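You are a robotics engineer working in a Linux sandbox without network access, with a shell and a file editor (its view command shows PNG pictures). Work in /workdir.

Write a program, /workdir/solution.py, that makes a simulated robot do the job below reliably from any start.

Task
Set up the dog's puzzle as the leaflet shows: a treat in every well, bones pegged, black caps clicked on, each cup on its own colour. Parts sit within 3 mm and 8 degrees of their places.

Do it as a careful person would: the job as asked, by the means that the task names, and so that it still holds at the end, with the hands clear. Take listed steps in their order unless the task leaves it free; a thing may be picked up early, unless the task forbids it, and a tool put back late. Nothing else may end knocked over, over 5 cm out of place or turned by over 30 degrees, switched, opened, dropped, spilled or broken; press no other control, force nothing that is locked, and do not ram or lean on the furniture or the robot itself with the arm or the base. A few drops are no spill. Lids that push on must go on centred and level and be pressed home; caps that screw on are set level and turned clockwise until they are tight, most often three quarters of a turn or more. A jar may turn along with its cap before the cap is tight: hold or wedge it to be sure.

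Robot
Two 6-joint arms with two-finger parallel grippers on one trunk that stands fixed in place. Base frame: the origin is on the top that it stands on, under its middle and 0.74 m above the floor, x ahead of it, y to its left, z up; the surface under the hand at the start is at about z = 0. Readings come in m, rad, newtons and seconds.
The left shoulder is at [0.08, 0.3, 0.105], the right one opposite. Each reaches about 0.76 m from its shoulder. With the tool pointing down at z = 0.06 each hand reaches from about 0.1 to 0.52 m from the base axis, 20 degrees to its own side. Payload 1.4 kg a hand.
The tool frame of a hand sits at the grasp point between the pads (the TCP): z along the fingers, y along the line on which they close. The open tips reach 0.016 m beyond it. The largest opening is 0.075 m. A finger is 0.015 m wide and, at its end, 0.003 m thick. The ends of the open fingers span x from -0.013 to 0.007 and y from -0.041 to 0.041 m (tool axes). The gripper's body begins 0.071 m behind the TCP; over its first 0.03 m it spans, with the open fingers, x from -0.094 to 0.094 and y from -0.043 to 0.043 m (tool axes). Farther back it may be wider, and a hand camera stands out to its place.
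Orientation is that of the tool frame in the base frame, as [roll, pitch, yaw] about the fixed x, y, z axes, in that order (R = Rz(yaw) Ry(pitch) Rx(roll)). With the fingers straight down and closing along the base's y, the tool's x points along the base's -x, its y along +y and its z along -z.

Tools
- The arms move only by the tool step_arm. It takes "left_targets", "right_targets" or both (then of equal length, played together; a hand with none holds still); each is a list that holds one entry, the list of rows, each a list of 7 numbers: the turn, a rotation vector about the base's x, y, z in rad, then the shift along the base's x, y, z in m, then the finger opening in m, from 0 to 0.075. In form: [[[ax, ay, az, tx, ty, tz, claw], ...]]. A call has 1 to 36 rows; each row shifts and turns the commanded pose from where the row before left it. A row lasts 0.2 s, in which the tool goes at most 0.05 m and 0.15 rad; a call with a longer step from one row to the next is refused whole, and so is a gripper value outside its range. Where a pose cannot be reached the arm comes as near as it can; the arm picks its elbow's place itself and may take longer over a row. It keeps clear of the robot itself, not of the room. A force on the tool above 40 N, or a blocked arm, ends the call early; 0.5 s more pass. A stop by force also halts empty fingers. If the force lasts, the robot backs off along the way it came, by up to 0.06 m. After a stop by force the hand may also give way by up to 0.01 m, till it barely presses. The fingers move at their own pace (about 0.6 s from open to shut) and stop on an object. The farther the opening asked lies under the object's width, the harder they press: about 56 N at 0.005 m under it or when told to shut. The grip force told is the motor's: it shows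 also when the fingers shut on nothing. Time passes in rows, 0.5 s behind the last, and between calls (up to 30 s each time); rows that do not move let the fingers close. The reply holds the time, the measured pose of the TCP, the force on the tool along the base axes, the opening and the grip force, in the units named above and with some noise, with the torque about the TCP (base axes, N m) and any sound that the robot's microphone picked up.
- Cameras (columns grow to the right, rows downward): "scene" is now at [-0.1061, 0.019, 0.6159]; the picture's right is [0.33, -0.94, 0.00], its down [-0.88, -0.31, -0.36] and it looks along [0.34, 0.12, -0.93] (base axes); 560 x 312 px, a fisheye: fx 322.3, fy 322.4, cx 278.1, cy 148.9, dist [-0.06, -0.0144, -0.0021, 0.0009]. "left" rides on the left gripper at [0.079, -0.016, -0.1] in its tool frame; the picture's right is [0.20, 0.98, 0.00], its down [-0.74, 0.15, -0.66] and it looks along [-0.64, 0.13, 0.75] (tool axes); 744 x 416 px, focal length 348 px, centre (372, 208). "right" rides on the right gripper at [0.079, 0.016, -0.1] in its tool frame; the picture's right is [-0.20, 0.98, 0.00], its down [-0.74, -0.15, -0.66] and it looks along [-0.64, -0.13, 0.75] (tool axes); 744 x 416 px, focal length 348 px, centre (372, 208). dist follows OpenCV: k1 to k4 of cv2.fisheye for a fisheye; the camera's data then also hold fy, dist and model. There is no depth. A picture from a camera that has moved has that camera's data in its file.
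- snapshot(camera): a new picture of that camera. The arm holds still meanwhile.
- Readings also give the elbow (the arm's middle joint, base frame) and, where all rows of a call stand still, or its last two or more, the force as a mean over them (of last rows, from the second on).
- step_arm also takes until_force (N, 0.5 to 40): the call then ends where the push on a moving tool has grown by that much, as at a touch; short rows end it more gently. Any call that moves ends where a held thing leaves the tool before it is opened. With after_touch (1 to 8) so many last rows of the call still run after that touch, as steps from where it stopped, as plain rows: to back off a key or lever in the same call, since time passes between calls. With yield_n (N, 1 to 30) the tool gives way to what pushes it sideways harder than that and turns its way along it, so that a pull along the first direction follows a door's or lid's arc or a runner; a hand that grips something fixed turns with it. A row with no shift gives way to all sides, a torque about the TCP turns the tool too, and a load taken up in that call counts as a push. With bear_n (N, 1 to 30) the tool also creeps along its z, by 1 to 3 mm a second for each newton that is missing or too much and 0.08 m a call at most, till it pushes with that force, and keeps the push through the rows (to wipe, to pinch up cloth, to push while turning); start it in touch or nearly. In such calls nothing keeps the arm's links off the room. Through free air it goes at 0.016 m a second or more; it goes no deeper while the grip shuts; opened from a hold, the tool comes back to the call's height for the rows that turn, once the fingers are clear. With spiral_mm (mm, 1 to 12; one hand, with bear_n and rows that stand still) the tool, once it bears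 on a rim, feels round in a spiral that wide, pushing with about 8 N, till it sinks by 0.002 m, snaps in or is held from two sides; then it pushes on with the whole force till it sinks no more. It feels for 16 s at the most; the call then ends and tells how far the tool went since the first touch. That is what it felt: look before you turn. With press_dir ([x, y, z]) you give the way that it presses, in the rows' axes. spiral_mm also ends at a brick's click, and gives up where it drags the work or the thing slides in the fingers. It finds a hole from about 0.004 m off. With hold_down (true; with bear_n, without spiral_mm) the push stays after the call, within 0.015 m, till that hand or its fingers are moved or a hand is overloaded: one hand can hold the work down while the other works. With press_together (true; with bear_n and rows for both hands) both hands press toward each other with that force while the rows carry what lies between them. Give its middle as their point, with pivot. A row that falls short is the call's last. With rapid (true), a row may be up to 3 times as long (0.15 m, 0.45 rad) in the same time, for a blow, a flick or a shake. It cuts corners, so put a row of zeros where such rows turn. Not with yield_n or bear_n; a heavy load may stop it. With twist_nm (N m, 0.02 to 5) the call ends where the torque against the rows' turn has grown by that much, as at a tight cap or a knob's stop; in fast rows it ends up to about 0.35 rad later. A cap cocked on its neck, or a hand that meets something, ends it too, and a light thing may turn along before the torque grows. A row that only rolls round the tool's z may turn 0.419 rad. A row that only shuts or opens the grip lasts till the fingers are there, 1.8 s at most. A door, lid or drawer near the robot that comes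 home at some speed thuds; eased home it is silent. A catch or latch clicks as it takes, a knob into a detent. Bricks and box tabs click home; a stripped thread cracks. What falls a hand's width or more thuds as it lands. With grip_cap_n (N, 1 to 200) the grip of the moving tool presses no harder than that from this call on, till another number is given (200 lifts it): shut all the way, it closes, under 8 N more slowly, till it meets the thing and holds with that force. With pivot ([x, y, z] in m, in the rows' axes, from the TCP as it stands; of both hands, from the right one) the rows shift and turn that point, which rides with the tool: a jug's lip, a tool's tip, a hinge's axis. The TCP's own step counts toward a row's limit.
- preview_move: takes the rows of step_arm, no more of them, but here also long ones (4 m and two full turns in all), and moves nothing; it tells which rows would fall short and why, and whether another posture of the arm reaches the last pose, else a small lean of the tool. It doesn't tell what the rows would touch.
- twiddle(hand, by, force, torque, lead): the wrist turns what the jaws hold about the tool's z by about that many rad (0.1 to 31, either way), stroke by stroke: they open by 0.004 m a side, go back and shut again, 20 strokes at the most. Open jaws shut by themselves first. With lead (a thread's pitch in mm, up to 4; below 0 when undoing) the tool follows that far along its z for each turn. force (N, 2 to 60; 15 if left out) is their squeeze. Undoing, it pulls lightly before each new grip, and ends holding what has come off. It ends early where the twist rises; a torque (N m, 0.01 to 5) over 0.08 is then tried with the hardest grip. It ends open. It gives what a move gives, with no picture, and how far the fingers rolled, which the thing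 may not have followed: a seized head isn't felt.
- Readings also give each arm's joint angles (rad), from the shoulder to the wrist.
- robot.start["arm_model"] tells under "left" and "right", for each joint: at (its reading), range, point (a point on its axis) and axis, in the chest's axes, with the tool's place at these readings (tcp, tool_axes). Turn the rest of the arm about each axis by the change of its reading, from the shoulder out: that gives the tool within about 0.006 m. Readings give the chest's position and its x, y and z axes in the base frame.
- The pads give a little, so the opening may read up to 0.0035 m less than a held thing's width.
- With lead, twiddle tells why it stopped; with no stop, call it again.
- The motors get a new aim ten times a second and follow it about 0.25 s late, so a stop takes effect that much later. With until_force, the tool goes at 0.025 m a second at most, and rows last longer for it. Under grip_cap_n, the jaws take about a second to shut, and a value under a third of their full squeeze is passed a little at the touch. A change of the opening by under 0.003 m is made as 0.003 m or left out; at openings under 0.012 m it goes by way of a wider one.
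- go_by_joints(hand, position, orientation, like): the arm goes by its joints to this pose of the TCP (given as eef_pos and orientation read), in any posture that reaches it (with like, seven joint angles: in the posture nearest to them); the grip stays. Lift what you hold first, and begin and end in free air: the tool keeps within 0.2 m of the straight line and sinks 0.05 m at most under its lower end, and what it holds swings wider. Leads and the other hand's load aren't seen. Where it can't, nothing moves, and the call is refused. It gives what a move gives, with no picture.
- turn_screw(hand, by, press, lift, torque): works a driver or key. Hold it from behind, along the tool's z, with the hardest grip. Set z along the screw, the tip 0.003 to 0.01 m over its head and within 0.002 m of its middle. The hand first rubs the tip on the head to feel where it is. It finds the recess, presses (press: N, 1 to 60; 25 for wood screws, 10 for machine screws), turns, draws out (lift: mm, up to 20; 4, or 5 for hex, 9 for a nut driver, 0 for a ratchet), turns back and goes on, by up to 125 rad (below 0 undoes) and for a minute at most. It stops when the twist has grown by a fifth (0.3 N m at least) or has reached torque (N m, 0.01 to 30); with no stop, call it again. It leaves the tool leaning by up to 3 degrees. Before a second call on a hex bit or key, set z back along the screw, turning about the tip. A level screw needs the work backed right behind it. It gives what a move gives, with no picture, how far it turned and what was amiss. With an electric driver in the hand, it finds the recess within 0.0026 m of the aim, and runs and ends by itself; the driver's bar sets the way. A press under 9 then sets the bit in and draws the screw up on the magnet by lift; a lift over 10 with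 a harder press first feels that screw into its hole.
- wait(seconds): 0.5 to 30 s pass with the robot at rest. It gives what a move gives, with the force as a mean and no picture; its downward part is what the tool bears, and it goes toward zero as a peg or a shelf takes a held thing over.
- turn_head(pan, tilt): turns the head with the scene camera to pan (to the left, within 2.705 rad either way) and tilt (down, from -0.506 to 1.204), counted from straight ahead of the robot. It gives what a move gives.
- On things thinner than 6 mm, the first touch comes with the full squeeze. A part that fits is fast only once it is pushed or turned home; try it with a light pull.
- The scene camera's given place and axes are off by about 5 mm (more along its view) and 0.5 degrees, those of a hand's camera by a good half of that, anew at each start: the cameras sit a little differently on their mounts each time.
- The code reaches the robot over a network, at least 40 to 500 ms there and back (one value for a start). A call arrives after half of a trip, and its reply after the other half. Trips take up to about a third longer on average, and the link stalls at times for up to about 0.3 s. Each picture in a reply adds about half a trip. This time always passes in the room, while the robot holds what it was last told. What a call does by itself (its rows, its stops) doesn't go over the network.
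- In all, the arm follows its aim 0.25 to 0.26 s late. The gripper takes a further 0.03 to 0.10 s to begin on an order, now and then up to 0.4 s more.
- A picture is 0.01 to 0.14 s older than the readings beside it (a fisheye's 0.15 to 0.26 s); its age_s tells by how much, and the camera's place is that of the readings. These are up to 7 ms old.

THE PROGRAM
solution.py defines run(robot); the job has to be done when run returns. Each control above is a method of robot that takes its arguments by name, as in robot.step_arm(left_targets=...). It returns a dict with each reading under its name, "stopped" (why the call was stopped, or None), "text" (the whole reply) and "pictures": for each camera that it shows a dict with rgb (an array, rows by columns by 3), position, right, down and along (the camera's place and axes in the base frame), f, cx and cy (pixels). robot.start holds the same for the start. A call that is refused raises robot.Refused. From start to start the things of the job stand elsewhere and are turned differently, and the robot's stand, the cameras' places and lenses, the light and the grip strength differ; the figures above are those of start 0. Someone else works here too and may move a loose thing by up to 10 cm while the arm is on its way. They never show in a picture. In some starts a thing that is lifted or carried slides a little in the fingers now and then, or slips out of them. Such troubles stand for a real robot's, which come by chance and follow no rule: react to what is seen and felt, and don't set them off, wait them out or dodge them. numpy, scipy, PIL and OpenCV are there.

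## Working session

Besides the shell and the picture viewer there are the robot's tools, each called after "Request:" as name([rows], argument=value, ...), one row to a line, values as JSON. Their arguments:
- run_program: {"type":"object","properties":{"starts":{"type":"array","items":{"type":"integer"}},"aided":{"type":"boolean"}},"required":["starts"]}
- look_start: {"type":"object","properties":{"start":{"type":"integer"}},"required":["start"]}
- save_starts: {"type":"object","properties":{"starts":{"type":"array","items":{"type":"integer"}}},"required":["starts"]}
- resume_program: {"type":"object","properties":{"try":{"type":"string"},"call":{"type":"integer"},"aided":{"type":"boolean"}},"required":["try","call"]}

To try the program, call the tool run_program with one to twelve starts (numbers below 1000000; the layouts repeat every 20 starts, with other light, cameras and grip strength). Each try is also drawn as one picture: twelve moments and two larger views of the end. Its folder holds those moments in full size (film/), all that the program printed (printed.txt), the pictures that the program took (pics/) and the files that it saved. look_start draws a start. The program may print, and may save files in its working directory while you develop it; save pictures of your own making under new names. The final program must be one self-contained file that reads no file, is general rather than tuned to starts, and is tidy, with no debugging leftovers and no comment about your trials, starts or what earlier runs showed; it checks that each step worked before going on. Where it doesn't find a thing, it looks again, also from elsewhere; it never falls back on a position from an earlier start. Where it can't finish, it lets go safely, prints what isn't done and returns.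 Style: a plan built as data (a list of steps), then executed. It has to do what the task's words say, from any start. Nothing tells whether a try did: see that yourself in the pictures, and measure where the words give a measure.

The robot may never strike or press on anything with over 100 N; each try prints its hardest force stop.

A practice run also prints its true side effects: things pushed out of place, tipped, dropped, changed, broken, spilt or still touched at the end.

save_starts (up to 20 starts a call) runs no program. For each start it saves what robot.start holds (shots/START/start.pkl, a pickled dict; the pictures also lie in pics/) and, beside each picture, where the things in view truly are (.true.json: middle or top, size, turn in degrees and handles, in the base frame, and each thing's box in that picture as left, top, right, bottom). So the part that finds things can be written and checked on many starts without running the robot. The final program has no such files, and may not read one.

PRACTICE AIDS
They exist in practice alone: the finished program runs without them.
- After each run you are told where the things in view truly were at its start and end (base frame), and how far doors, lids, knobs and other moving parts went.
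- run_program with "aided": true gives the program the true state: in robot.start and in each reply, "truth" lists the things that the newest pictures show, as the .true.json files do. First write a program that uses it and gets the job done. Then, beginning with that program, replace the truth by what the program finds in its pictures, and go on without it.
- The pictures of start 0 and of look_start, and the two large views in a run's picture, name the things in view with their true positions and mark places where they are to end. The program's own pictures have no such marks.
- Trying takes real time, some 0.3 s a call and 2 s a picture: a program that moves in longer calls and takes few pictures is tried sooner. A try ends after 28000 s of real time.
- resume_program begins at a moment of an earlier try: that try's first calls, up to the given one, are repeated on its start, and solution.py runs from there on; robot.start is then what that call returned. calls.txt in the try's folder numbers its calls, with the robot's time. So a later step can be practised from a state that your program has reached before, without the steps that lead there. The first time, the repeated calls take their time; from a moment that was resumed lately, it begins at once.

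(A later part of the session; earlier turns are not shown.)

```bash
cd /workdir && cat src/a_geometry.py src/b_vision.py
```

```text
"""Sets up the dog's puzzle in the leaflet's order: treats, bones, caps, pegs, cups.

The head camera tells roughly where things are. The hand cameras then fit each thing's outline,
and every look at the board also calibrates that arm. Lengths are in m, angles in rad, and a
pose is a pair (position, rotation matrix) in the base frame.
"""
from contextlib import suppress
from copy import copy
from dataclasses import dataclass
from itertools import permutations, product

import cv2
import numpy as np
from scipy.ndimage import binary_erosion, binary_fill_holes
from scipy.spatial.transform import Rotation

# ---------------------------------------------------------------------------------- geometry

MOST_TROUBLES = 8  #D
def log(*a): pass  #D
def keep(*a, **k): pass  #D
X, Y, Z = np.eye(3)
ORIGIN = np.zeros(3), np.eye(3)


def turn(vector):
    return Rotation.from_rotvec(vector).as_matrix()


def turn_of(matrix):
    return Rotation.from_matrix(matrix).as_rotvec()


def about_x(a):
    c, s = np.cos(a), np.sin(a)
    return np.array([[1, 0, 0], [0, c, -s], [0, s, c]])


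def about_y(a):
    c, s = np.cos(a), np.sin(a)
    return np.array([[c, 0, s], [0, 1, 0], [-s, 0, c]])


def about_z(a):
    c, s = np.cos(a), np.sin(a)
    return np.array([[c, -s, 0], [s, c, 0], [0, 0, 1]])


def norm(v):
    return np.linalg.norm(v, axis=-1)


def dot(a, b):
    return (a * b).sum(-1)


def unit(v):
    return v / (norm(v)[..., None] + 1e-12)


def wrap(a):
    return (a + np.pi) % (2 * np.pi) - np.pi


def heading(v):
    return np.arctan2(v[1], v[0])


def level(a):
    """Level unit vectors with the headings a."""
    return np.stack([np.cos(a), np.sin(a), np.zeros_like(a)], -1)


def angle_between(a, b):
    return np.arccos(np.clip(unit(a) @ unit(b), -1, 1))


def swing(a, b):
    """The least rotation that takes direction a to direction b."""
    axis = np.cross(a, b)
    return turn((unit(axis) if norm(axis) > 1e-9 else X) * angle_between(a, b))


def chain(a, b):
    return a[0] + a[1] @ b[0], a[1] @ b[1]


def inverse(a):
    return -a[1].T @ a[0], a[1].T


def carry(pose, points):
    return np.asarray(points) @ pose[1].T + pose[0]


def shifted(pose, by):
    return pose[0] + by, pose[1]


def nudged(pose, step):
    return pose[0] + step[:3], turn(step[3:]) @ pose[1]


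def difference(a, b):
    return np.concatenate([a[0] - b[0], turn_of(a[1] @ b[1].T)])


def axes_along(up):
    """The axes whose z points along up and whose y is level."""
    return about_z(heading(up)) @ about_y(angle_between(up, Z))


def tool_axes(yaw, lean=0.0):
    """Fingers down, the camera facing along yaw; a lean points the fingers the way it faces."""
    return about_z(yaw) @ about_y(np.pi - lean)


# -------------------------------------------------------------------------------- kinematics

SIDE = {"left": 1.0, "right": -1.0}
UPPER_ARM, FOREARM, ELBOW_BEND, WRIST = 0.264, np.hypot(0.245, 0.06), np.arctan2(0.06, 0.245), 0.074
WRIST_TO_TCP = np.array([0.044, 0.0, 0.1663])
JOINT_LOW = np.array([-2.583, -1.536, ELBOW_BEND + 0.15, -1.536, 0.035, -2.059])
JOINT_HIGH = np.array([3.019, 2.059, 3.054, 1.536, 3.107, 2.059])
FULL_GAP = 0.075
TIP = 0.0165
PAD = np.array([-0.002, 0.0, TIP - 0.005])


def arm_base(hand):
    return np.array([0.06, 0.3 * SIDE[hand], 0.105])


def links(hand, q):
    """The tool's pose, and a point on and the direction of each joint's axis."""
    s = SIDE[hand]
    base = arm_base(hand)
    r1 = about_z(-s * q[0])
    shoulder = base + 0.02 * r1[:, 0]
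    elbow = shoulder + UPPER_ARM * (r1 @ about_y(q[1]))[:, 2]
    r3 = r1 @ about_y(q[1] + q[2] - np.pi / 2)
    wrist = elbow + r3 @ [0.245, 0.0, 0.06]
    r4 = r3 @ about_y(q[3])
    palm = wrist + WRIST * r4[:, 0]
    axes = r4 @ about_z(s * (q[4] - np.pi / 2)) @ about_x(-s * q[5]) @ about_y(np.pi / 2)
    points = np.array([base, shoulder, elbow, wrist, palm, palm])
    directions = np.array([-s * Z, r1[:, 1], r1[:, 1], r1[:, 1], s * r4[:, 2], -s * axes[:, 2]])
    return (palm + axes @ WRIST_TO_TCP, axes), points, directions


def forward(hand, q):
    return links(hand, q)[0]


def solve_joints(hand, pose):
    """The joint angles for a tool pose (or an array of them), elbow up; NaN where the arm is too short."""
    s = SIDE[hand]
    x, y, z = np.moveaxis(pose[0] - pose[1] @ WRIST_TO_TCP - arm_base(hand), -1, 0)
    bearing = np.arctan2(y, x)
    (y_out, y_across, y_up), (z_out, z_across, z_up) = (
        (dot(axis, level(bearing)), dot(axis, level(bearing + np.pi / 2)), axis[..., 2])
        for axis in (pose[1][..., 1], pose[1][..., 2]))
    pitch, side = np.arctan2(-z_up, z_out), np.arcsin(np.clip(z_across, -1, 1))
    out, up = np.hypot(x, y) - 0.02 - WRIST * np.cos(pitch), z + WRIST * np.sin(pitch)
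    cosine = (out**2 + up**2 - UPPER_ARM**2 - FOREARM**2) / (2 * UPPER_ARM * FOREARM)
    fold = np.arccos(np.where(np.abs(cosine) < 1, cosine, np.nan))
    q2 = np.arctan2(out, up) - np.arctan2(FOREARM * np.sin(fold), UPPER_ARM + FOREARM * cosine)
    q3 = fold + ELBOW_BEND
    roll = np.arctan2(y_out * np.sin(pitch) + y_up * np.cos(pitch),
                      y_across * np.cos(side) + (y_up * np.sin(pitch) - y_out * np.cos(pitch)) * np.sin(side))
    return np.stack([-s * bearing, q2, q3, pitch - q2 - q3 + np.pi / 2, np.pi / 2 + s * side, -s * roll], -1)


def joint_margins(q):
    return np.nan_to_num(np.minimum(q - JOINT_LOW, JOINT_HIGH - q), nan=-1.0)


def jacobian(hand, q, point=np.zeros(3)):
    """Shift of a point of the tool and turn of the tool, per joint."""
    pose, points, directions = links(hand, q)
    return np.vstack([np.cross(directions, carry(pose, point) - points).T, directions.T])


def gravity_torques(hand, q):
    pose, points, directions = links(hand, q)
    masses = [((points[1] + points[2]) / 2, 1.2, 2), ((points[2] + points[3]) / 2, 1.0, 3),
              (points[4], 0.7, 4), (points[4] + pose[1] @ [0.01, 0.0, 0.07], 0.6, 6)]
    torques = np.zeros(6)
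    for centre, kg, n in masses:
        lever = centre - points[:n]
        torques[:n] += 9.81 * kg * (lever[:, 0] * directions[:n, 1] - lever[:, 1] * directions[:n, 0])
    return torques


# ------------------------------------------------------------------------ pictures and colours

# name: (middle hue, hue half-width, saturation range, brightness range)
COLOURS = {
    "blue": (211, 18, (0.22, 1.1), (0.10, 1.1)),
    "green": (128, 28, (0.28, 1.1), (0.08, 1.1)),
    "red": (1, 15, (0.33, 1.1), (0.12, 1.1)),
    "yellow": (50, 9, (0.36, 1.1), (0.12, 1.1)),
    "purple": (272, 26, (0.22, 1.1), (0.10, 1.1)),
    "orange": (24, 9, (0.62, 1.1), (0.15, 1.1)),
    "tan": (38, 9, (0.30, 0.90), (0.12, 1.1)),
    "marrow": (6, 18, (0.30, 1.1), (0.08, 0.70)),
    "white": (0, 999, (-1, 0.22), (0.42, 1.1)),
    "black": (0, 999, (-1, 0.30), (-1, 0.36)),
    "grey": (0, 999, (-1, 0.28), (-1, 0.52)),
    "dark": (0, 999, (-1, 1.1), (-1, 0.42)),
    "warm": (32, 18, (0.2, 1.1), (0.12, 1.1)),
    "wood": (30, 11, (0.16, 0.72), (0.12, 1.1)),
    "mat": (0, 999, (-1, 0.25), (0.14, 0.62)),
    "any": (0, 999, (-1, 1.1), (-1, 1.1)),
}
COLOUR_INDEX = {name: i for i, name in enumerate(COLOURS)}
COLOUR_TABLE = np.array([[h, w, *s, *v] for h, w, s, v in COLOURS.values()], np.float32)
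BRIGHTER = np.array([{"white": 1, "black": -1}.get(name, 0) for name in COLOURS])


def to_hsv(rgb):
    return cv2.cvtColor(np.float32(rgb).reshape(1, -1, 3) / 255, cv2.COLOR_RGB2HSV).reshape(rgb.shape)


def likeness(hsv, colour):
    """How well colours match a named colour (or an array of colour numbers), from 0 to 1."""
    row = COLOUR_TABLE[COLOUR_INDEX[colour] if isinstance(colour, str) else colour]
    hue, width, s_low, s_high, v_low, v_high = np.moveaxis(row, -1, 0)
    h, s, v = np.moveaxis(hsv, -1, 0)
    inside = np.minimum.reduce([(width - np.abs((h - hue + 180) % 360 - 180)) / 6, (s - s_low) / 0.1,
                                (s_high - s) / 0.1, (v - v_low) / 0.1, (v_high - v) / 0.1])
    return np.clip(inside + 0.5, 0, 1)


def sample(image, pixels):
    flat = np.float32(pixels).reshape(-1, pixels.shape[-2], 2)
    values = cv2.remap(image, flat, None, cv2.INTER_LINEAR, borderMode=cv2.BORDER_REPLICATE)
    return values.reshape(pixels.shape[:-1] + image.shape[2:])


class View:
    """A picture, the pose of its camera, and a mask of the pixels that the robot hides."""

    def __init__(self, picture, pose=None):
        self.rgb = cv2.GaussianBlur(np.float32(picture["rgb"]), (0, 0), 0.6)
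        self.hsv = to_hsv(self.rgb)
        axes = np.array([picture["right"], picture["down"], picture["along"]]).T
        self.pose = pose or (np.array(picture["position"]), turn(turn_of(axes)))
        self.focal = np.array([picture["f"], picture.get("fy", picture["f"])])
        self.centre = np.array([picture["cx"], picture["cy"]]) - 0.5
        self.fisheye = [*picture["dist"][::-1], 1.0] if "dist" in picture else None
        self.hidden = np.zeros(self.rgb.shape[:2], np.uint8)

    def project(self, points):
        local = (np.asarray(points) - self.pose[0]) @ self.pose[1]
        if self.fisheye is None:
            scale = 1 / np.maximum(local[..., 2], 0.005)
        else:
            radius = norm(local[..., :2]) + 1e-9
            angle = np.minimum(np.arctan2(radius, local[..., 2]), 1.5)
            scale = angle * np.polyval(self.fisheye, angle**2) / radius
        return local[..., :2] * scale[..., None] * self.focal + self.centre

    def on_plane(self, pixels, height):
        """Where the rays through pixels meet a level plane."""
        flat = (np.asarray(pixels, float) - self.centre) / self.focal
        if self.fisheye is not None:
            angle = radius = norm(flat) + 1e-9
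            for _ in range(8):
                angle = radius / np.polyval(self.fisheye, angle**2)
            flat = flat * (np.tan(angle) / radius)[..., None]
        rays = np.concatenate([flat, np.ones_like(flat[..., :1])], -1) @ self.pose[1].T
        return self.pose[0] + rays * (height - self.pose[0][2]) / np.minimum(rays[..., 2:], -0.05)

    def seen_from(self, pose):
        """A copy with another pose and a mask of its own."""
        other = copy(self)
        other.pose, other.hidden = pose, self.hidden.copy()
        return other

    def hide(self, points, margin=0):
        """Masks the hull of the points."""
        hull = cv2.convexHull(np.int32(np.clip(self.project(points), -5000, 5000).round()))
        cv2.fillConvexPoly(self.hidden, hull, 1)
        if margin:
            cv2.polylines(self.hidden, [hull], True, 1, 2 * margin)

    def hide_line(self, points):
        """Masks a closed line."""
        cv2.polylines(self.hidden, [np.int32(np.clip(self.project(points), -5000, 5000).round())], True, 1, 3)

    def shows(self, pixels, border=4):
        size = np.array(self.hidden.shape[::-1])
        column, row = np.moveaxis(np.clip(pixels.round(), 0, size - 1).astype(int), -1, 0)
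        return ((pixels >= border) & (pixels < size - border)).all(-1) & (self.hidden[row, column] == 0)


# ------------------------------------------------------------------------------ outline fitting

def edge(points, tangents, outward, inner, outer="any"):
    """Outline samples: point, tangent, outward direction, and the colours inside and outside."""
    columns = np.broadcast_arrays(points, tangents, outward)
    colours = np.tile([COLOUR_INDEX[inner], COLOUR_INDEX[outer]], (len(points), 1))
    return np.hstack([*columns, colours])


def line(a, b, outward, count, inner, outer="any"):
    a, b = np.array(a, float), np.array(b, float)
    points = a + np.outer((np.arange(count) + 0.5) / count, b - a)
    return edge(points, unit(b - a), np.array(outward, float), inner, outer)


def circle(centre, radius, count, inner, outer="any"):
    outward = level((np.arange(count) + 0.5) * 2 * np.pi / count)
    return edge(np.array(centre) + radius * outward, np.cross(Z, outward), outward, inner, outer)


def behind_column(points, eye, foot, radius, height):
    """Which points an upright cylinder hides from the eye."""
    rays = eye - points
    offset = points[:, :2] - foot[:2]
    a, b = (rays[:, :2] ** 2).sum(1) + 1e-12, (rays[:, :2] * offset).sum(1)
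    root = b**2 - a * ((offset**2).sum(1) - radius**2)
    half = np.sqrt(np.maximum(root, 0))
    enter, leave = np.maximum((-b - half) / a, 0), (-b + half) / a
    return ((root > 0) & (leave > 0) & (points[:, 2] + enter * rays[:, 2] < foot[2] + height)
            & (points[:, 2] + leave * rays[:, 2] > foot[2]))


def cast(view, outline, pose):
    """The samples of an outline that a view shows: points, pixels, outward normals, colours."""
    samples = outline(carry(inverse(pose), view.pose[0]))
    points = carry(pose, samples[:, :3])
    pixels = view.project(points)
    along, out = (view.project(points + 1e-4 * samples[:, i:i + 3] @ pose[1].T) - pixels for i in (3, 6))
    normals = unit(along[:, ::-1] * [1, -1])
    normals *= np.where((normals * out).sum(1) < 0, -1, 1)[:, None]
    seen = view.shows(pixels)
    return points[seen], pixels[seen], normals[seen], samples[seen, 9:].astype(int)


def edge_strength(before, after, inside, outside, colours):
    """Colour step between two sides of an edge, and how well the sides have the right colours."""
    inner, outer = colours[:, :1], colours[:, 1:]
    contrast = np.clip(BRIGHTER[inner] * np.log((inside[..., 2] + 0.02) / (outside[..., 2] + 0.02)) / 0.3, -0.5, 1)
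    unlike = 1 - 0.6 * likeness(outside, inner) * (1 - contrast)
    beyond = np.where(outer == COLOUR_INDEX["any"], unlike, likeness(outside, outer))
    return norm(after - before), likeness(inside, inner) * beyond


def find_edges(view, pixels, normals, colours, reach):
    """How far along its normal each sample's edge lies, and how clear it is (0 to 1)."""
    offsets = np.arange(-reach - 3.5, reach + 3.6, 0.5)
    across = pixels[:, None] + normals[:, None] * offsets[:, None]
    rgb = sample(view.rgb, across)
    hsv = to_hsv(rgb)
    step, match = edge_strength(rgb[:, 3:-7], rgb[:, 7:-3], hsv[:, :-10], hsv[:, 10:], colours)
    offsets = offsets[5:-5]
    peak = np.zeros(step.shape, bool)
    peak[:, 1:-1] = (step[:, 1:-1] >= step[:, :-2]) & (step[:, 1:-1] > step[:, 2:])
    clear = peak * view.shows(across[:, 5:-5], border=0) * match * step**2 / (step**2 + 14.0**2)
    best = np.clip((clear * step**0.3 * np.exp(-0.5 * (offsets / reach) ** 2)).argmax(1), 2, len(offsets) - 3)
    rows = np.arange(len(best))
    a, b, c = (step[rows, best + i] for i in (-2, 0, 2))
    fine = np.clip((a - c) / (2 * np.minimum(a - 2 * b + c, -1e-6)), -1, 1)
    return offsets[best] + fine, clear[rows, best]


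@dataclass
class Fit:
    pose: tuple
    score: float = 0.0
    count: int = 0
    information: np.ndarray = None


def spread(*sigmas):
    """The information matrix of independent errors."""
    return np.diag(1 / np.array(sigmas, float) ** 2)


def fit_outline(views, outline, pose, information, reaches, prior=None):
    """Moves a pose till the outline lies on the edges in the views, held loosely to a prior."""
    prior = prior or pose
    fit = Fit(pose)
    for reach in reaches:
        rows, offsets, clear = [], [], []
        for view in views:
            points, pixels, normals, colours = cast(view, outline, pose)
            if len(points):
                offset, clarity = find_edges(view, pixels, normals, colours, reach)
                slope = np.stack([((view.project(points + 1e-5 * a) - pixels) * normals).sum(1) / 1e-5
                                  for a in (X, Y, Z)], 1)
                rows.append(np.hstack([slope, np.cross(points - pose[0], slope)]))
                offsets.append(offset)
                clear.append(clarity)
        if sum(map(len, rows)) < 10:
            return Fit(pose)
        rows, offsets, clear = np.vstack(rows), np.concatenate(offsets), np.concatenate(clear)
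        step = np.zeros(6)
        for width in (reach / 2, reach / 3, reach / 4):
            weights = clear / (1 + ((offsets - rows @ step) / width) ** 2) / max(1.0, reach / 3) ** 2
            seen = (rows.T * weights) @ rows
            step = np.linalg.solve(seen + information,
                                   (rows.T * weights) @ offsets - information @ difference(pose, prior))
        pose = nudged(pose, step)
        agree = clear * np.exp(-0.5 * ((offsets - rows @ step) / 0.8) ** 2)
        fit = Fit(pose, agree.mean(), len(agree), seen)
    return fit


def camera_seen(view, fit, truth):
    """The camera's true pose and its covariance, from the fit of a thing whose pose is known."""
    camera = chain(truth, chain(inverse(fit.pose), view.pose))
    lever = np.eye(6)
    lever[:3, 3:] = np.cross(np.eye(3), camera[0] - truth[0]).T
    return camera, lever @ np.linalg.inv(fit.information + np.eye(6)) @ lever.T


def search_shifts(view, outline, pose, span, stride=2.0):
    """Scores the outline at shifts within span pixels; gives the shifts and their scores."""
    _, pixels, normals, colours = cast(view, outline, pose)
    steps = np.arange(-span, span + 0.1, stride)
    shifts = np.stack(np.meshgrid(steps, steps), -1).reshape(-1, 2)
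    if len(pixels) < 10:
        return shifts, np.zeros(len(shifts))
    thin = slice(None, None, 1 + len(pixels) // 160)
    depth = np.clip(norm(pixels.std(0)) / 5, 1.3, 2.5)
    pixels, normals, colours = pixels[thin, None] + shifts, normals[thin, None], colours[thin]
    before, after = (sample(view.rgb, pixels + side * normals) for side in (-depth, depth))
    step, match = edge_strength(before, after, to_hsv(before), to_hsv(after), colours)
    seen = view.shows(pixels)
    return shifts, (seen * match * step**2 / (step**2 + 25.0**2)).sum(0) / (0.7 * seen.sum(0) + 0.3 * len(seen))


# ------------------------------------------------------------------------- the board and the hand

MAT_TOP, BOARD_TOP = 0.009, 0.039
BOARD_HALF = np.array([0.09, 0.14])
RINGS = [np.array([-0.052, y, 0.0]) for y in (0.102, 0.034, -0.034, -0.102)]
POSTS = [np.array([0.052, y, 0.0]) for y in (0.068, -0.068)]
BONE_WELLS = [post + Y * side for post in POSTS for side in (0.036, -0.036)]
PEG_HOLES = [post - X * 0.032 for post in POSTS]
RING_RADIUS, COLLAR_RADIUS, COLLAR_BORE, COLLAR_HEIGHT = 0.026, 0.0175, 0.01315, 0.0074
WELL_RADIUS, HOLE_RADIUS, CHAMFER = 0.01258, 0.00435, 0.00125
POST_RADIUS, POST_HEIGHT = 0.0051, 0.036
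CUP_COLOURS = ("purple", "yellow", "red", "green")


def board_outline(ring_colours):
    def outline(eye):
        parts = []
        for ring, colour in zip(RINGS, ring_colours):
            rim = circle(ring + Z * 0.0001, RING_RADIUS, 48, colour, "blue")
            parts.append(rim[~behind_column(rim[:, :3], eye, ring, COLLAR_RADIUS + 0.001, COLLAR_HEIGHT + 0.001)])
        for centre, radius, count in [(c, WELL_RADIUS, 32) for c in BONE_WELLS] + [(c, HOLE_RADIUS, 16) for c in PEG_HOLES]:
            rim = circle(centre, radius, count, "dark", "blue")
            rays = eye - rim[:, :3]
            near = (rays * rim[:, 6:9]).sum(1) > rays[:, 2]
            rim[:, :3] += CHAMFER * np.where(near[:, None], rim[:, 6:9], -Z)
            parts.append(rim)
        for post in POSTS:
            for side in (-1, 1):
                out = level(heading(eye - post) + side * np.arccos(min(POST_RADIUS / norm((eye - post)[:2]), 1)))
                foot = post + POST_RADIUS * out
                parts.append(line(foot + Z * 0.002, foot + Z * (POST_HEIGHT - 0.003), out, 14, "white"))
        corners = [np.append(BOARD_HALF * signs, 0) for signs in ((1, 1), (-1, 1), (-1, -1), (1, -1))]
        for a, b in zip(corners, corners[1:] + corners[:1]):
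            parts.append(line(a, b, np.cross(b - a, Z), 40, "blue"))
        return np.vstack(parts)
    return outline


# Corners of a finger in the tool frame; y counts outward from its pad.
PAD_TIP_NEAR, PAD_TIP_FAR = np.array([0.0052, 0.0005, TIP]), np.array([-0.0079, 0.0005, TIP])
PAD_ROOT_NEAR, PAD_ROOT_FAR = np.array([0.0052, 0.0005, -0.0395]), np.array([-0.0478, 0.0005, -0.0395])
BACK_TIP, BACK_KINK = np.array([0.0052, 0.0033, TIP]), np.array([0.0067, 0.0073, -0.0129])
BACK_ROOT, BACK_HEEL = np.array([0.0067, 0.0225, -0.0495]), np.array([0.0067, 0.026, -0.07])
CAMERA_MOUNT = {"left": (np.array([0.079, -0.016, -0.1]), turn([-0.5996, -0.488, 1.3036])),
                "right": (np.array([0.079, 0.016, -0.1]), turn([-0.5147, -0.6322, 1.6899]))}


def on_finger(points, side, gap):
    return (np.array(points) + Y * gap / 2) * [1, side, 1]


def finger_outline(gap):
    def outline(eye):
        parts = []
        for side in (1, -1):
            edges = [(BACK_TIP, BACK_KINK, Y, 12), (BACK_KINK, BACK_ROOT, Y, 20), (PAD_TIP_NEAR, BACK_TIP, Z, 3)]
            if side * eye[1] < gap / 2 - 0.002:
                edges += [(PAD_TIP_FAR, PAD_ROOT_FAR, -X, 24), (PAD_TIP_FAR, PAD_TIP_NEAR, Z, 6)]
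            else:
                edges += [(PAD_TIP_NEAR, PAD_ROOT_NEAR, -Y, 24)]
            for a, b, outward, count in edges:
                trim = unit(b - a) * 0.001 + (b - a) * 0.05
                a, b = on_finger([a + trim, b - trim - (b - a) * 0.08 * (count > 12)], side, gap)
                parts.append(line(a, b, outward * [1, side, 1], count, "grey"))
        return np.vstack(parts)
    return outline


def hide_fingers(view, pose, gap):
    far_kink = BACK_KINK * [0, 1, 1] - X * 0.025
    end = [PAD_TIP_NEAR, PAD_TIP_FAR, BACK_TIP, BACK_KINK, far_kink, PAD_ROOT_NEAR, PAD_ROOT_FAR]
    root = [BACK_KINK, far_kink, BACK_ROOT, BACK_HEEL, PAD_ROOT_FAR, PAD_ROOT_NEAR - Z * 0.04]
    for side, piece in product((1, -1), (end, root)):
        view.hide(carry(pose, on_finger(piece, side, gap)), margin=2)
    view.hide(carry(pose, list(product((0.007, -0.06), (-0.06, 0.06), (-0.06, -0.09)))), margin=2)
```

```bash
cd /workdir && cat src/bb_shapes.py src/c_arm.py
```

```text
# ----------------------------------------------------------------------------------- the parts

class Shape:
    """A solid made of lofts (stacks of closed rings), with round marks on its faces."""
    VOXEL = 0.0005
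    STRIDES = np.array([0.0015, 0.003, 0.005, 0.008, 0.012, 0.017, 0.023, 0.03])

    def __init__(self, colour, lofts, marks=(), glossy=False, spacing=0.0014):
        self.colour = colour
        self.corners = np.vstack([loft.reshape(-1, 3) for loft in lofts])
        self.low, self.high = self.corners.min(0), self.corners.max(0)
        edges = [part for loft in lofts for part in self.loft_edges(loft, spacing)]
        for centre, radius, inner in marks:
            facing = np.tile(Z * np.sign(centre[2] - self.low[2] - 0.001), (24, 1))
            edges.append(np.hstack([circle(centre, radius, 24, inner, colour), facing, -facing]))
        self.edges = np.vstack(edges)
        self.rim = glossy & (self.edges[:, 16] == 1)
        self.crease = self.rim | (np.abs(dot(self.edges[:, 11:14], self.edges[:, 14:])) < 0.3)
        self.solid = np.zeros(self.voxel(self.high)[::-1] + 2, np.uint8)
        for loft, layer in product(lofts, range(len(self.solid))):
            z, heights = self.low[2] + (layer - 1) * self.VOXEL, loft[:, 0, 2]
            if heights[0] <= z <= heights[-1]:
                ring = np.array([np.interp(z, heights, v) for v in loft.reshape(len(loft), -1).T]).reshape(-1, 3)
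                cv2.fillPoly(self.solid[layer], [np.int32(self.voxel(ring)[:, :2])], 1)
        self.solid = binary_erosion(self.solid, iterations=2)

    def voxel(self, points):
        return np.round((points - self.low) / self.VOXEL).astype(int) + 1

    def loft_edges(self, loft, spacing):
        ahead = np.roll(loft, -1, 1)
        sides = unit(np.cross(ahead[:-1] - loft[:-1], loft[1:] - loft[:-1]))
        faces = np.concatenate([[0 * loft[0] - Z], sides, [0 * loft[0] + Z]])
        for edges in ((loft, ahead, faces[:-1], faces[1:]), (loft[:-1], loft[1:], np.roll(sides, 1, 1), sides)):
            starts, ends, a, b = (v.reshape(-1, 3) for v in edges)
            counts = np.diff(np.round(np.cumsum(norm(ends - starts)) / spacing), prepend=0).astype(int)
            i = np.repeat(np.arange(len(counts)), counts)
            parts = np.concatenate([(np.arange(n) + 0.5) / n for n in counts])[:, None]
            samples = edge(starts[i] + (ends - starts)[i] * parts, unit(ends - starts)[i], unit(a + b)[i], self.colour)
            yield np.hstack([samples, a[i], b[i]])

    def __call__(self, eye):
        """The outline as seen from an eye: silhouettes, sharp creases and marks."""
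        rays = eye - self.edges[:, :3]
        a, b = dot(rays, self.edges[:, 11:14]) > 0, dot(rays, self.edges[:, 14:]) > 0
        chosen = (a != b) | (a & self.crease)
        samples = self.edges[chosen, :11]
        samples[(a & b & self.rim)[chosen], 9] = COLOUR_INDEX["any"]
        samples[(a & b)[chosen], 10] = COLOUR_INDEX[self.colour]
        cells = self.voxel(samples[:, None, :3] + unit(rays[chosen])[:, None] * self.STRIDES[:, None])
        x, y, z = np.moveaxis(np.clip(cells, 0, np.array(self.solid.shape[::-1]) - 1), -1, 0)
        return samples[~self.solid[z, y, x].any(1)]


def turned(*profile, facets=40):
    """The loft of a round solid from its (radius, height) profile in mm."""
    return np.array([r * level(np.arange(facets) * 2 * np.pi / facets) + Z * z for r, z in profile]) / 1000


def bone_plate(half_width=15.35, lobe=(10.0, 48.7, 12.0), tab=(42.4, 10.6), thickness=7.0):
    across, along, radius = lobe
    arc = np.linspace(-np.arccos((half_width - across) / radius), np.arccos(-across / radius), 22)
    quarter = [across, along, 0] + radius * level(arc)
    half = np.vstack([quarter, quarter[-2::-1] * [-1, 1, 1], [[-half_width, tab[1], 0], [-tab[0], tab[1], 0]]])
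    ring = np.vstack([half, half[::-1] * [1, -1, 1]])
    return np.array([ring - Z * 12, ring + Z * (thickness - 12)]) / 1000


@dataclass(eq=False)
class Kind:
    """A kind of part. Its frame sits in the middle of its height, with z up its axis."""
    name: str
    shape: Shape
    width: float            # across the place where it is gripped
    floor: float            # how far down its axis the fingertips go, gripping from above
    waist: tuple            # where on its axis it is gripped from below, and its width there
    squeeze: float          # N
    bulk: list              # drums that hold it (centre, radius, half height), the gripped one first
    round: bool = True
    reversible: bool = False

    @property
    def half(self):
        return self.shape.high[2]


TAB_HOLE = np.array([-0.032, 0.0, -0.005])
TREAT = Kind("treat", Shape("tan", [turned((9.8, -9), (11, -7.8), (11, 7.8), (9.8, 9))],
                            [(Z * z, 0.006, "marrow") for z in (-0.009, 0.009)]),
             0.022, -0.003, (-0.002, 0.022), 6.0, [(Z * 0, 0.011, 0.009)], reversible=True)
BONE = Kind("bone", Shape("white", [bone_plate(), turned((11.9, -5), (11.9, 12))],
                          [(Z * 0.012, 0.0053, "dark"), (TAB_HOLE, 0.0044, "dark")]),
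            0.024, -0.002, (0.004, 0.024), 25.0,
            [(Z * 0.0035, 0.012, 0.0085), (TAB_HOLE - Z * 0.0035, 0.014, 0.0035)]
            + [(Y * y - Z * 0.0085, 0.023 if abs(y) > 0.04 else 0.018, 0.0035) for y in (-0.047, -0.02, 0, 0.02, 0.047)],
            round=False)
CAP = Kind("cap", Shape("black", [turned((10.7, -9), (11.5, -8.2), (11.5, 7), (10.9, 8.4), (9.5, 9))],
                        [(Z * -0.009, 0.0052, "black")]),
           0.023, -0.005, (-0.002, 0.023), 40.0, [(Z * 0, 0.0115, 0.009)])
PEG = Kind("peg", Shape("orange", [turned((3.2, -19), (3.8, -18.4), (3.8, -2), (6.8, -1.99), (8.9, 0.2), (8.9, 15.9),
                                          (8, 18.1), (5.8, 19))]),
           0.018, 0.003, (0.008, 0.018), 25.0, [(Z * 0.008, 0.009, 0.011), (Z * -0.011, 0.004, 0.008)])
CUPS = {colour: Kind(f"{colour} cup", Shape(colour, [turned((22, -21), (22, -10.2), (18.2, -2.5), (16.1, 19.5), (14.8, 21), facets=56)],
                                           glossy=True),
                     0.035, 0.003, (-0.0145, 0.044), 12.0, [(Z * 0.009, 0.018, 0.012), (Z * -0.012, 0.022, 0.009)])
        for colour in CUP_COLOURS}
KIT = {TREAT: 8, BONE: 2, CAP: 2, PEG: 2, **{cup: 1 for cup in CUPS.values()}}


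@dataclass(eq=False)
class Part:
    kind: Kind
    pose: tuple
    score: float = 0.0
    doubt: float = 0.008    # how far off the pose may be

    @property
    def tilt(self):
        return angle_between(self.pose[1][:, 2], Z)

    @property
    def firm(self):
        """Whether it is surely there, and not just a shadow or a knot in the wood."""
        return self.doubt < 0.006 or self.score > (0.85 if self.kind in (TREAT, CAP) else 0.5)

    def columns(self):
        """Upright columns (x, y, radius, top, firmness) that hold the part."""
        up, flat = abs(np.cos(self.tilt)), np.sin(self.tilt)
        return [[*centre[:2], min(radius + half * flat, np.hypot(radius, half)) + self.doubt / 2,
                 centre[2] + half * up + radius * flat, self.firm]
                for middle, radius, half in self.kind.bulk for centre in [carry(self.pose, middle)]]


def resting(kind, place, axes):
    """The pose of a part that has these axes and whose lowest point is at the place's height."""
    return place - Z * (kind.shape.corners @ axes[2]).min(), axes


def lying(kind, yaw):
    """The axes of a part on its side, with its top toward yaw."""
    return about_z(yaw) @ about_y(np.pi / 2 - {PEG: 0.33}.get(kind, 0.0) + 0.11 * (kind in CUPS.values()))


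# ----------------------------------------------------------------------------------- the arms

class Trouble(Exception):
    """A step went wrong in a way that another look and another try may mend."""


class NoWay(Trouble):
    """An arm can't get somewhere; it hasn't moved."""


class Calibration:
    """Where an arm's tool truly is, from its readings.

    The unknowns are the joints' zero errors, their sag under gravity, the hand camera's mount,
    and how far the board lies from where it is taken to be.
    """
    ZERO, SAG, MOUNT, STAND = slice(0, 6), slice(6, 12), slice(12, 18), slice(18, 21)
    USUAL = np.concatenate([np.zeros(6), [0, 0.0012, 0.003, 0.008, 0.012, 0], np.zeros(9)])
    PRIOR = spread(*[0.03] * 6, 1e-5, 0.001, 0.003, 0.008, 0.015, 0.005, *[0.003] * 3, *[0.005] * 3, 0.008, 0.008, 0.0008)
    SCATTER = np.diag([0.0004] * 3 + [0.0015] * 3) ** 2

    def __init__(self, hand):
        self.hand = hand
        self.values = self.USUAL.copy()
        self.information = self.PRIOR
        self.sightings = []
        self.mount_seen = []

    @property
    def mount(self):
        return nudged(CAMERA_MOUNT[self.hand], self.values[self.MOUNT])

    def joint_errors(self, q):
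        return self.values[self.ZERO] + self.values[self.SAG] * gravity_torques(self.hand, q)

    def tool(self, q):
        return shifted(forward(self.hand, q + self.joint_errors(q)), self.values[self.STAND])

    def joints(self, pose):
        """The readings at which the tool truly has this pose."""
        q = solve_joints(self.hand, shifted(pose, -self.values[self.STAND]))
        return q - self.joint_errors(q - self.values[self.ZERO])

    def slopes(self, q):
        """How the camera's pose changes with each unknown."""
        by_joint = jacobian(self.hand, q, self.mount[0])
        return np.hstack([by_joint, by_joint * gravity_torques(self.hand, q), np.kron(np.eye(2), self.tool(q)[1]), np.eye(6, 3)])

    def update(self):
        for _ in range(3):
            lhs, rhs = self.PRIOR.copy(), self.PRIOR @ (self.USUAL - self.values)
            for mount, doubt in self.mount_seen:
                weight = np.linalg.inv(doubt)
                lhs[self.MOUNT, self.MOUNT] += weight
                rhs[self.MOUNT] += weight @ difference(mount, self.mount)
            for q, camera, doubt in self.sightings:
                miss = difference(camera, chain(self.tool(q), self.mount))
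                rows, weight = self.slopes(q), np.linalg.inv(doubt + self.SCATTER)
                weight /= (1 + miss @ weight @ miss / 40) ** (len(self.sightings) > 5)
                lhs += rows.T @ weight @ rows
                rhs += rows.T @ weight @ miss
            self.values = self.values + np.linalg.solve(lhs, rhs)
            self.information = lhs


class Arm:
    """Moves one arm to true poses. Friction leaves each joint behind its aim, so the aim leads."""
    LIMIT_MARGIN = 0.04

    def __init__(self, robot, hand):
        self.robot, self.hand = robot, hand
        self.calibration = Calibration(hand)
        self.lead = np.array([[-0.009, -0.022, -0.019, -0.014, -0.012, -0.011],
                              [0.009, 0.017, 0.013, 0.012, 0.013, 0.011]])
        self.opening = FULL_GAP
        self.held = None
        self.heard = ""
        self.adrift = False     # whether a push or a stop has left the aim unknown
        self.refused = []       # postures that it couldn't get to
        self.read(robot.start)
        self.aim = self.q.copy()

    def read(self, reply):
        axes = Rotation.from_euler("xyz", reply[f"{self.hand}_orientation"]).as_matrix()
        q = solve_joints(self.hand, (np.array(reply[f"{self.hand}_eef_pos"]), axes))
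        self.q = np.delete(reply[f"{self.hand}_joint angles"], 2) if np.isnan(q).any() else q
        self.gap = reply[f"{self.hand}_finger_gap"]
        self.force = np.array(reply[f"{self.hand}_force"])  #D
        self.heard += str(reply.get("heard", ""))
        self.reply = reply

    @property
    def pose(self):
        return self.calibration.tool(self.q)

    def joints(self, pose, spare=0.0):
        """The readings for a true pose, or None where it is out of reach."""
        q = self.calibration.joints(pose)
        return q if joint_margins(q).min() > self.LIMIT_MARGIN + spare else None

    def play(self, rows, **options):
        """Plays rows of a shift and a turn each."""
        for first in range(0, len(rows), 36):
            call = [[float(v) for v in (*row[3:], *row[:3], self.opening)] for row in rows[first:first + 36]]
            self.read(self.robot.step_arm(**{f"{self.hand}_targets": [call]}, **options))
            if self.reply["stopped"] or "out of reach" in self.reply["text"]:
                self.adrift = True
                self.refused += [self.q] * ("out of reach" in self.reply["text"])
                raise Trouble(f"the {self.hand} arm stopped: {self.reply['stopped'] or 'out of reach'}")

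    def send(self, aims):
        """Plays joint aims, one a row."""
        poses = [forward(self.hand, q) for q in [self.aim, *aims]]
        rows = []
        for a, b in zip(poses, poses[1:]):
            step = difference(b, a)
            pieces = int(np.ceil(max(norm(step[:3]) / 0.048, norm(step[3:]) / 0.145, 1e-9)))
            rows += [step / pieces] * pieces
        self.play(rows)
        self.aim = np.array(aims[-1])

    def follow(self, path):
        """Goes through joint readings, one a row, and leaves each aim where friction holds the joint best."""
        start, aim, at, aims = self.q, self.aim, self.q, []
        sense, travel = np.zeros(6), np.zeros(6)
        needed = np.ptp([start, *path], axis=0) > 0.0015
        for q in path:
            moves = needed & (np.abs(q - at) > 0.0008)
            new_sense = np.where(moves, np.sign(q - at), sense)
            travel = np.where(new_sense == sense, travel, 0) + moves * np.abs(q - at)
            sense = new_sense
            lead = np.where(sense > 0, self.lead[1], self.lead[0])
            if not aims:
                aims.append(np.where(moves, at + 0.7 * lead, aim))
            aim = np.where(moves, q + lead, aim)
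            at = np.where(moves, q, at)
            aims.append(aim)
        self.send(aims + [aim] * 4 + [at + self.lead.mean(0)])
        for j in np.flatnonzero(travel > 0.0008):
            side = int(sense[j] > 0)
            lead = np.clip((aim[j] - self.q[j]) * sense[j], 0.002, 0.045) * sense[j]
            self.lead[side, j] += 0.6 * (lead - self.lead[side, j])

    def sweep(self, stops):
        """Goes by its joints through the stops, easing in and out."""
        stops = np.array([self.q, *stops])
        lengths = [max(norm(difference(forward(self.hand, a), forward(self.hand, b))[:3]) / 0.035,
                       np.abs(a - b).max() / 0.11, 1e-3) for a, b in zip(stops, stops[1:])]
        marks = np.concatenate([[0], np.cumsum(lengths)])
        count = int(np.ceil(marks[-1])) + 2
        pace = np.minimum(np.minimum(np.arange(count) + 0.7, np.arange(count)[::-1] + 0.4), 2)
        at = np.cumsum(pace) / pace.sum() * marks[-1]
        self.follow(np.stack([np.interp(at, marks, stops[:, j]) for j in range(6)], 1))

    def slide(self, pose, pace=0.008):
        """Goes in a straight line to a true pose, at pace metres a row."""
        start = self.pose
        step = difference(pose, start)
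        count = int(np.ceil(max(norm(step[:3]) / pace, norm(step[3:]) / 0.08, 1e-9)))
        path = [self.calibration.joints(nudged(start, step * part)) for part in np.arange(1, count + 1) / count]
        if joint_margins(np.array(path)).min() < 0.02:
            raise Trouble(f"a pose is out of the {self.hand} arm's reach")
        self.follow(path)

    def settle(self, pose, point=PAD, within=0.0005):
        """Slides to a true pose, and trims the joints that best bring a point of the tool home."""
        weights = np.array([1, 1, 0.6, 0.07, 0.07, 0.05])
        if norm(difference(pose, self.pose) * weights) > 0.002:
            self.slide(pose)
        for _ in range(3):
            miss = difference(chain(pose, (point, np.eye(3))), chain(self.pose, (point, np.eye(3)))) * weights
            log('   settle', miss[:3] / weights[:3] * 1000, np.degrees(miss[3:] / weights[3:]))  #D
            slopes, options = jacobian(self.hand, self.q, point) * weights[:, None], []
            for chosen in np.array(list(product((0, 1), repeat=6))):
                change = np.linalg.lstsq(slopes * chosen, miss, rcond=1e-3)[0]
                scatter = norm(slopes.T) * chosen * (0.0016 + 0.1 * np.abs(change))
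                options.append((norm(np.append(miss - slopes @ change, scatter)), change))
            left, change = min(options, key=lambda option: option[0])
            if norm(miss) < within or left > 0.9 * norm(miss):
                return
            self.follow([self.q + change])

    def as_read(self, shift):
        """A true shift of the tool, as the readings would tell it."""
        slopes = jacobian(self.hand, self.q + self.calibration.joint_errors(self.q))
        return jacobian(self.hand, self.q) @ np.linalg.solve(slopes, np.append(shift, np.zeros(3)))

    def bear(self, force, rows, sideways=np.zeros(3), **options):
        """Lets the tool creep straight down till it pushes with the force."""
        self.adrift = True
        try:
            self.play([self.as_read(sideways) / rows] * rows, bear_n=force, press_dir=self.as_read(-Z)[:3].tolist(), **options)
        except Trouble as trouble:
            log('   bear:', trouble)  #D
            if "spiral_mm" not in options:
                raise
        log('   bear', force, options, self.force, self.reply['text'].split('head pan, tilt')[1].split('\n', 1)[1:])  #D

    def rise(self, height):
        """Goes straight up. If the aim is unknown, it is then set afresh."""
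        if not self.adrift:
            return self.slide(shifted(self.pose, Z * height))
        goal = self.pose[0][2] + height
        with suppress(Trouble):
            for _ in range(3):
                left = goal - self.pose[0][2]
                if left > 0.006:
                    rows = int(left / 0.008) + 2
                    self.play([self.as_read(Z * (left + 0.006)) / rows] * rows)
        self.aim = self.q + self.lead.mean(0)
        position, axes = forward(self.hand, self.aim)
        self.read(self.robot.go_by_joints(hand=self.hand, position=position.tolist(),
                                          orientation=Rotation.from_matrix(axes).as_euler("xyz").tolist(),
                                          like=list(self.reply[f"{self.hand}_joint angles"])))
        self.adrift = False
        log('   resync', 'short %.1f' % ((goal - self.pose[0][2]) * 1000), self.lead.ravel() * 1000)  #D

    def set_fingers(self, opening, rows=3, **options):
        self.opening = float(np.clip(opening, 0, FULL_GAP))
        self.play([np.zeros(6)] * rows, **options)

    def look(self):
        picture = self.robot.snapshot(camera=self.hand)["pictures"][self.hand]
        view = View(picture, chain(self.pose, self.calibration.mount))
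        hide_fingers(view, self.pose, self.gap)
        return view

    def fit_mount(self, view):
        """Learns the camera's mount from where the empty fingers show in a view."""
        own = copy(view)
        own.pose, own.hidden = self.calibration.mount, np.zeros_like(view.hidden)
        fit = fit_outline([own], finger_outline(self.gap), ORIGIN, spread(*[0.004] * 3, *[0.005] * 3), (12, 8, 5, 3, 2))
        if fit.score > 0.35:
            self.calibration.mount_seen.append(camera_seen(own, fit, ORIGIN))
            self.calibration.update()
        return fit
```

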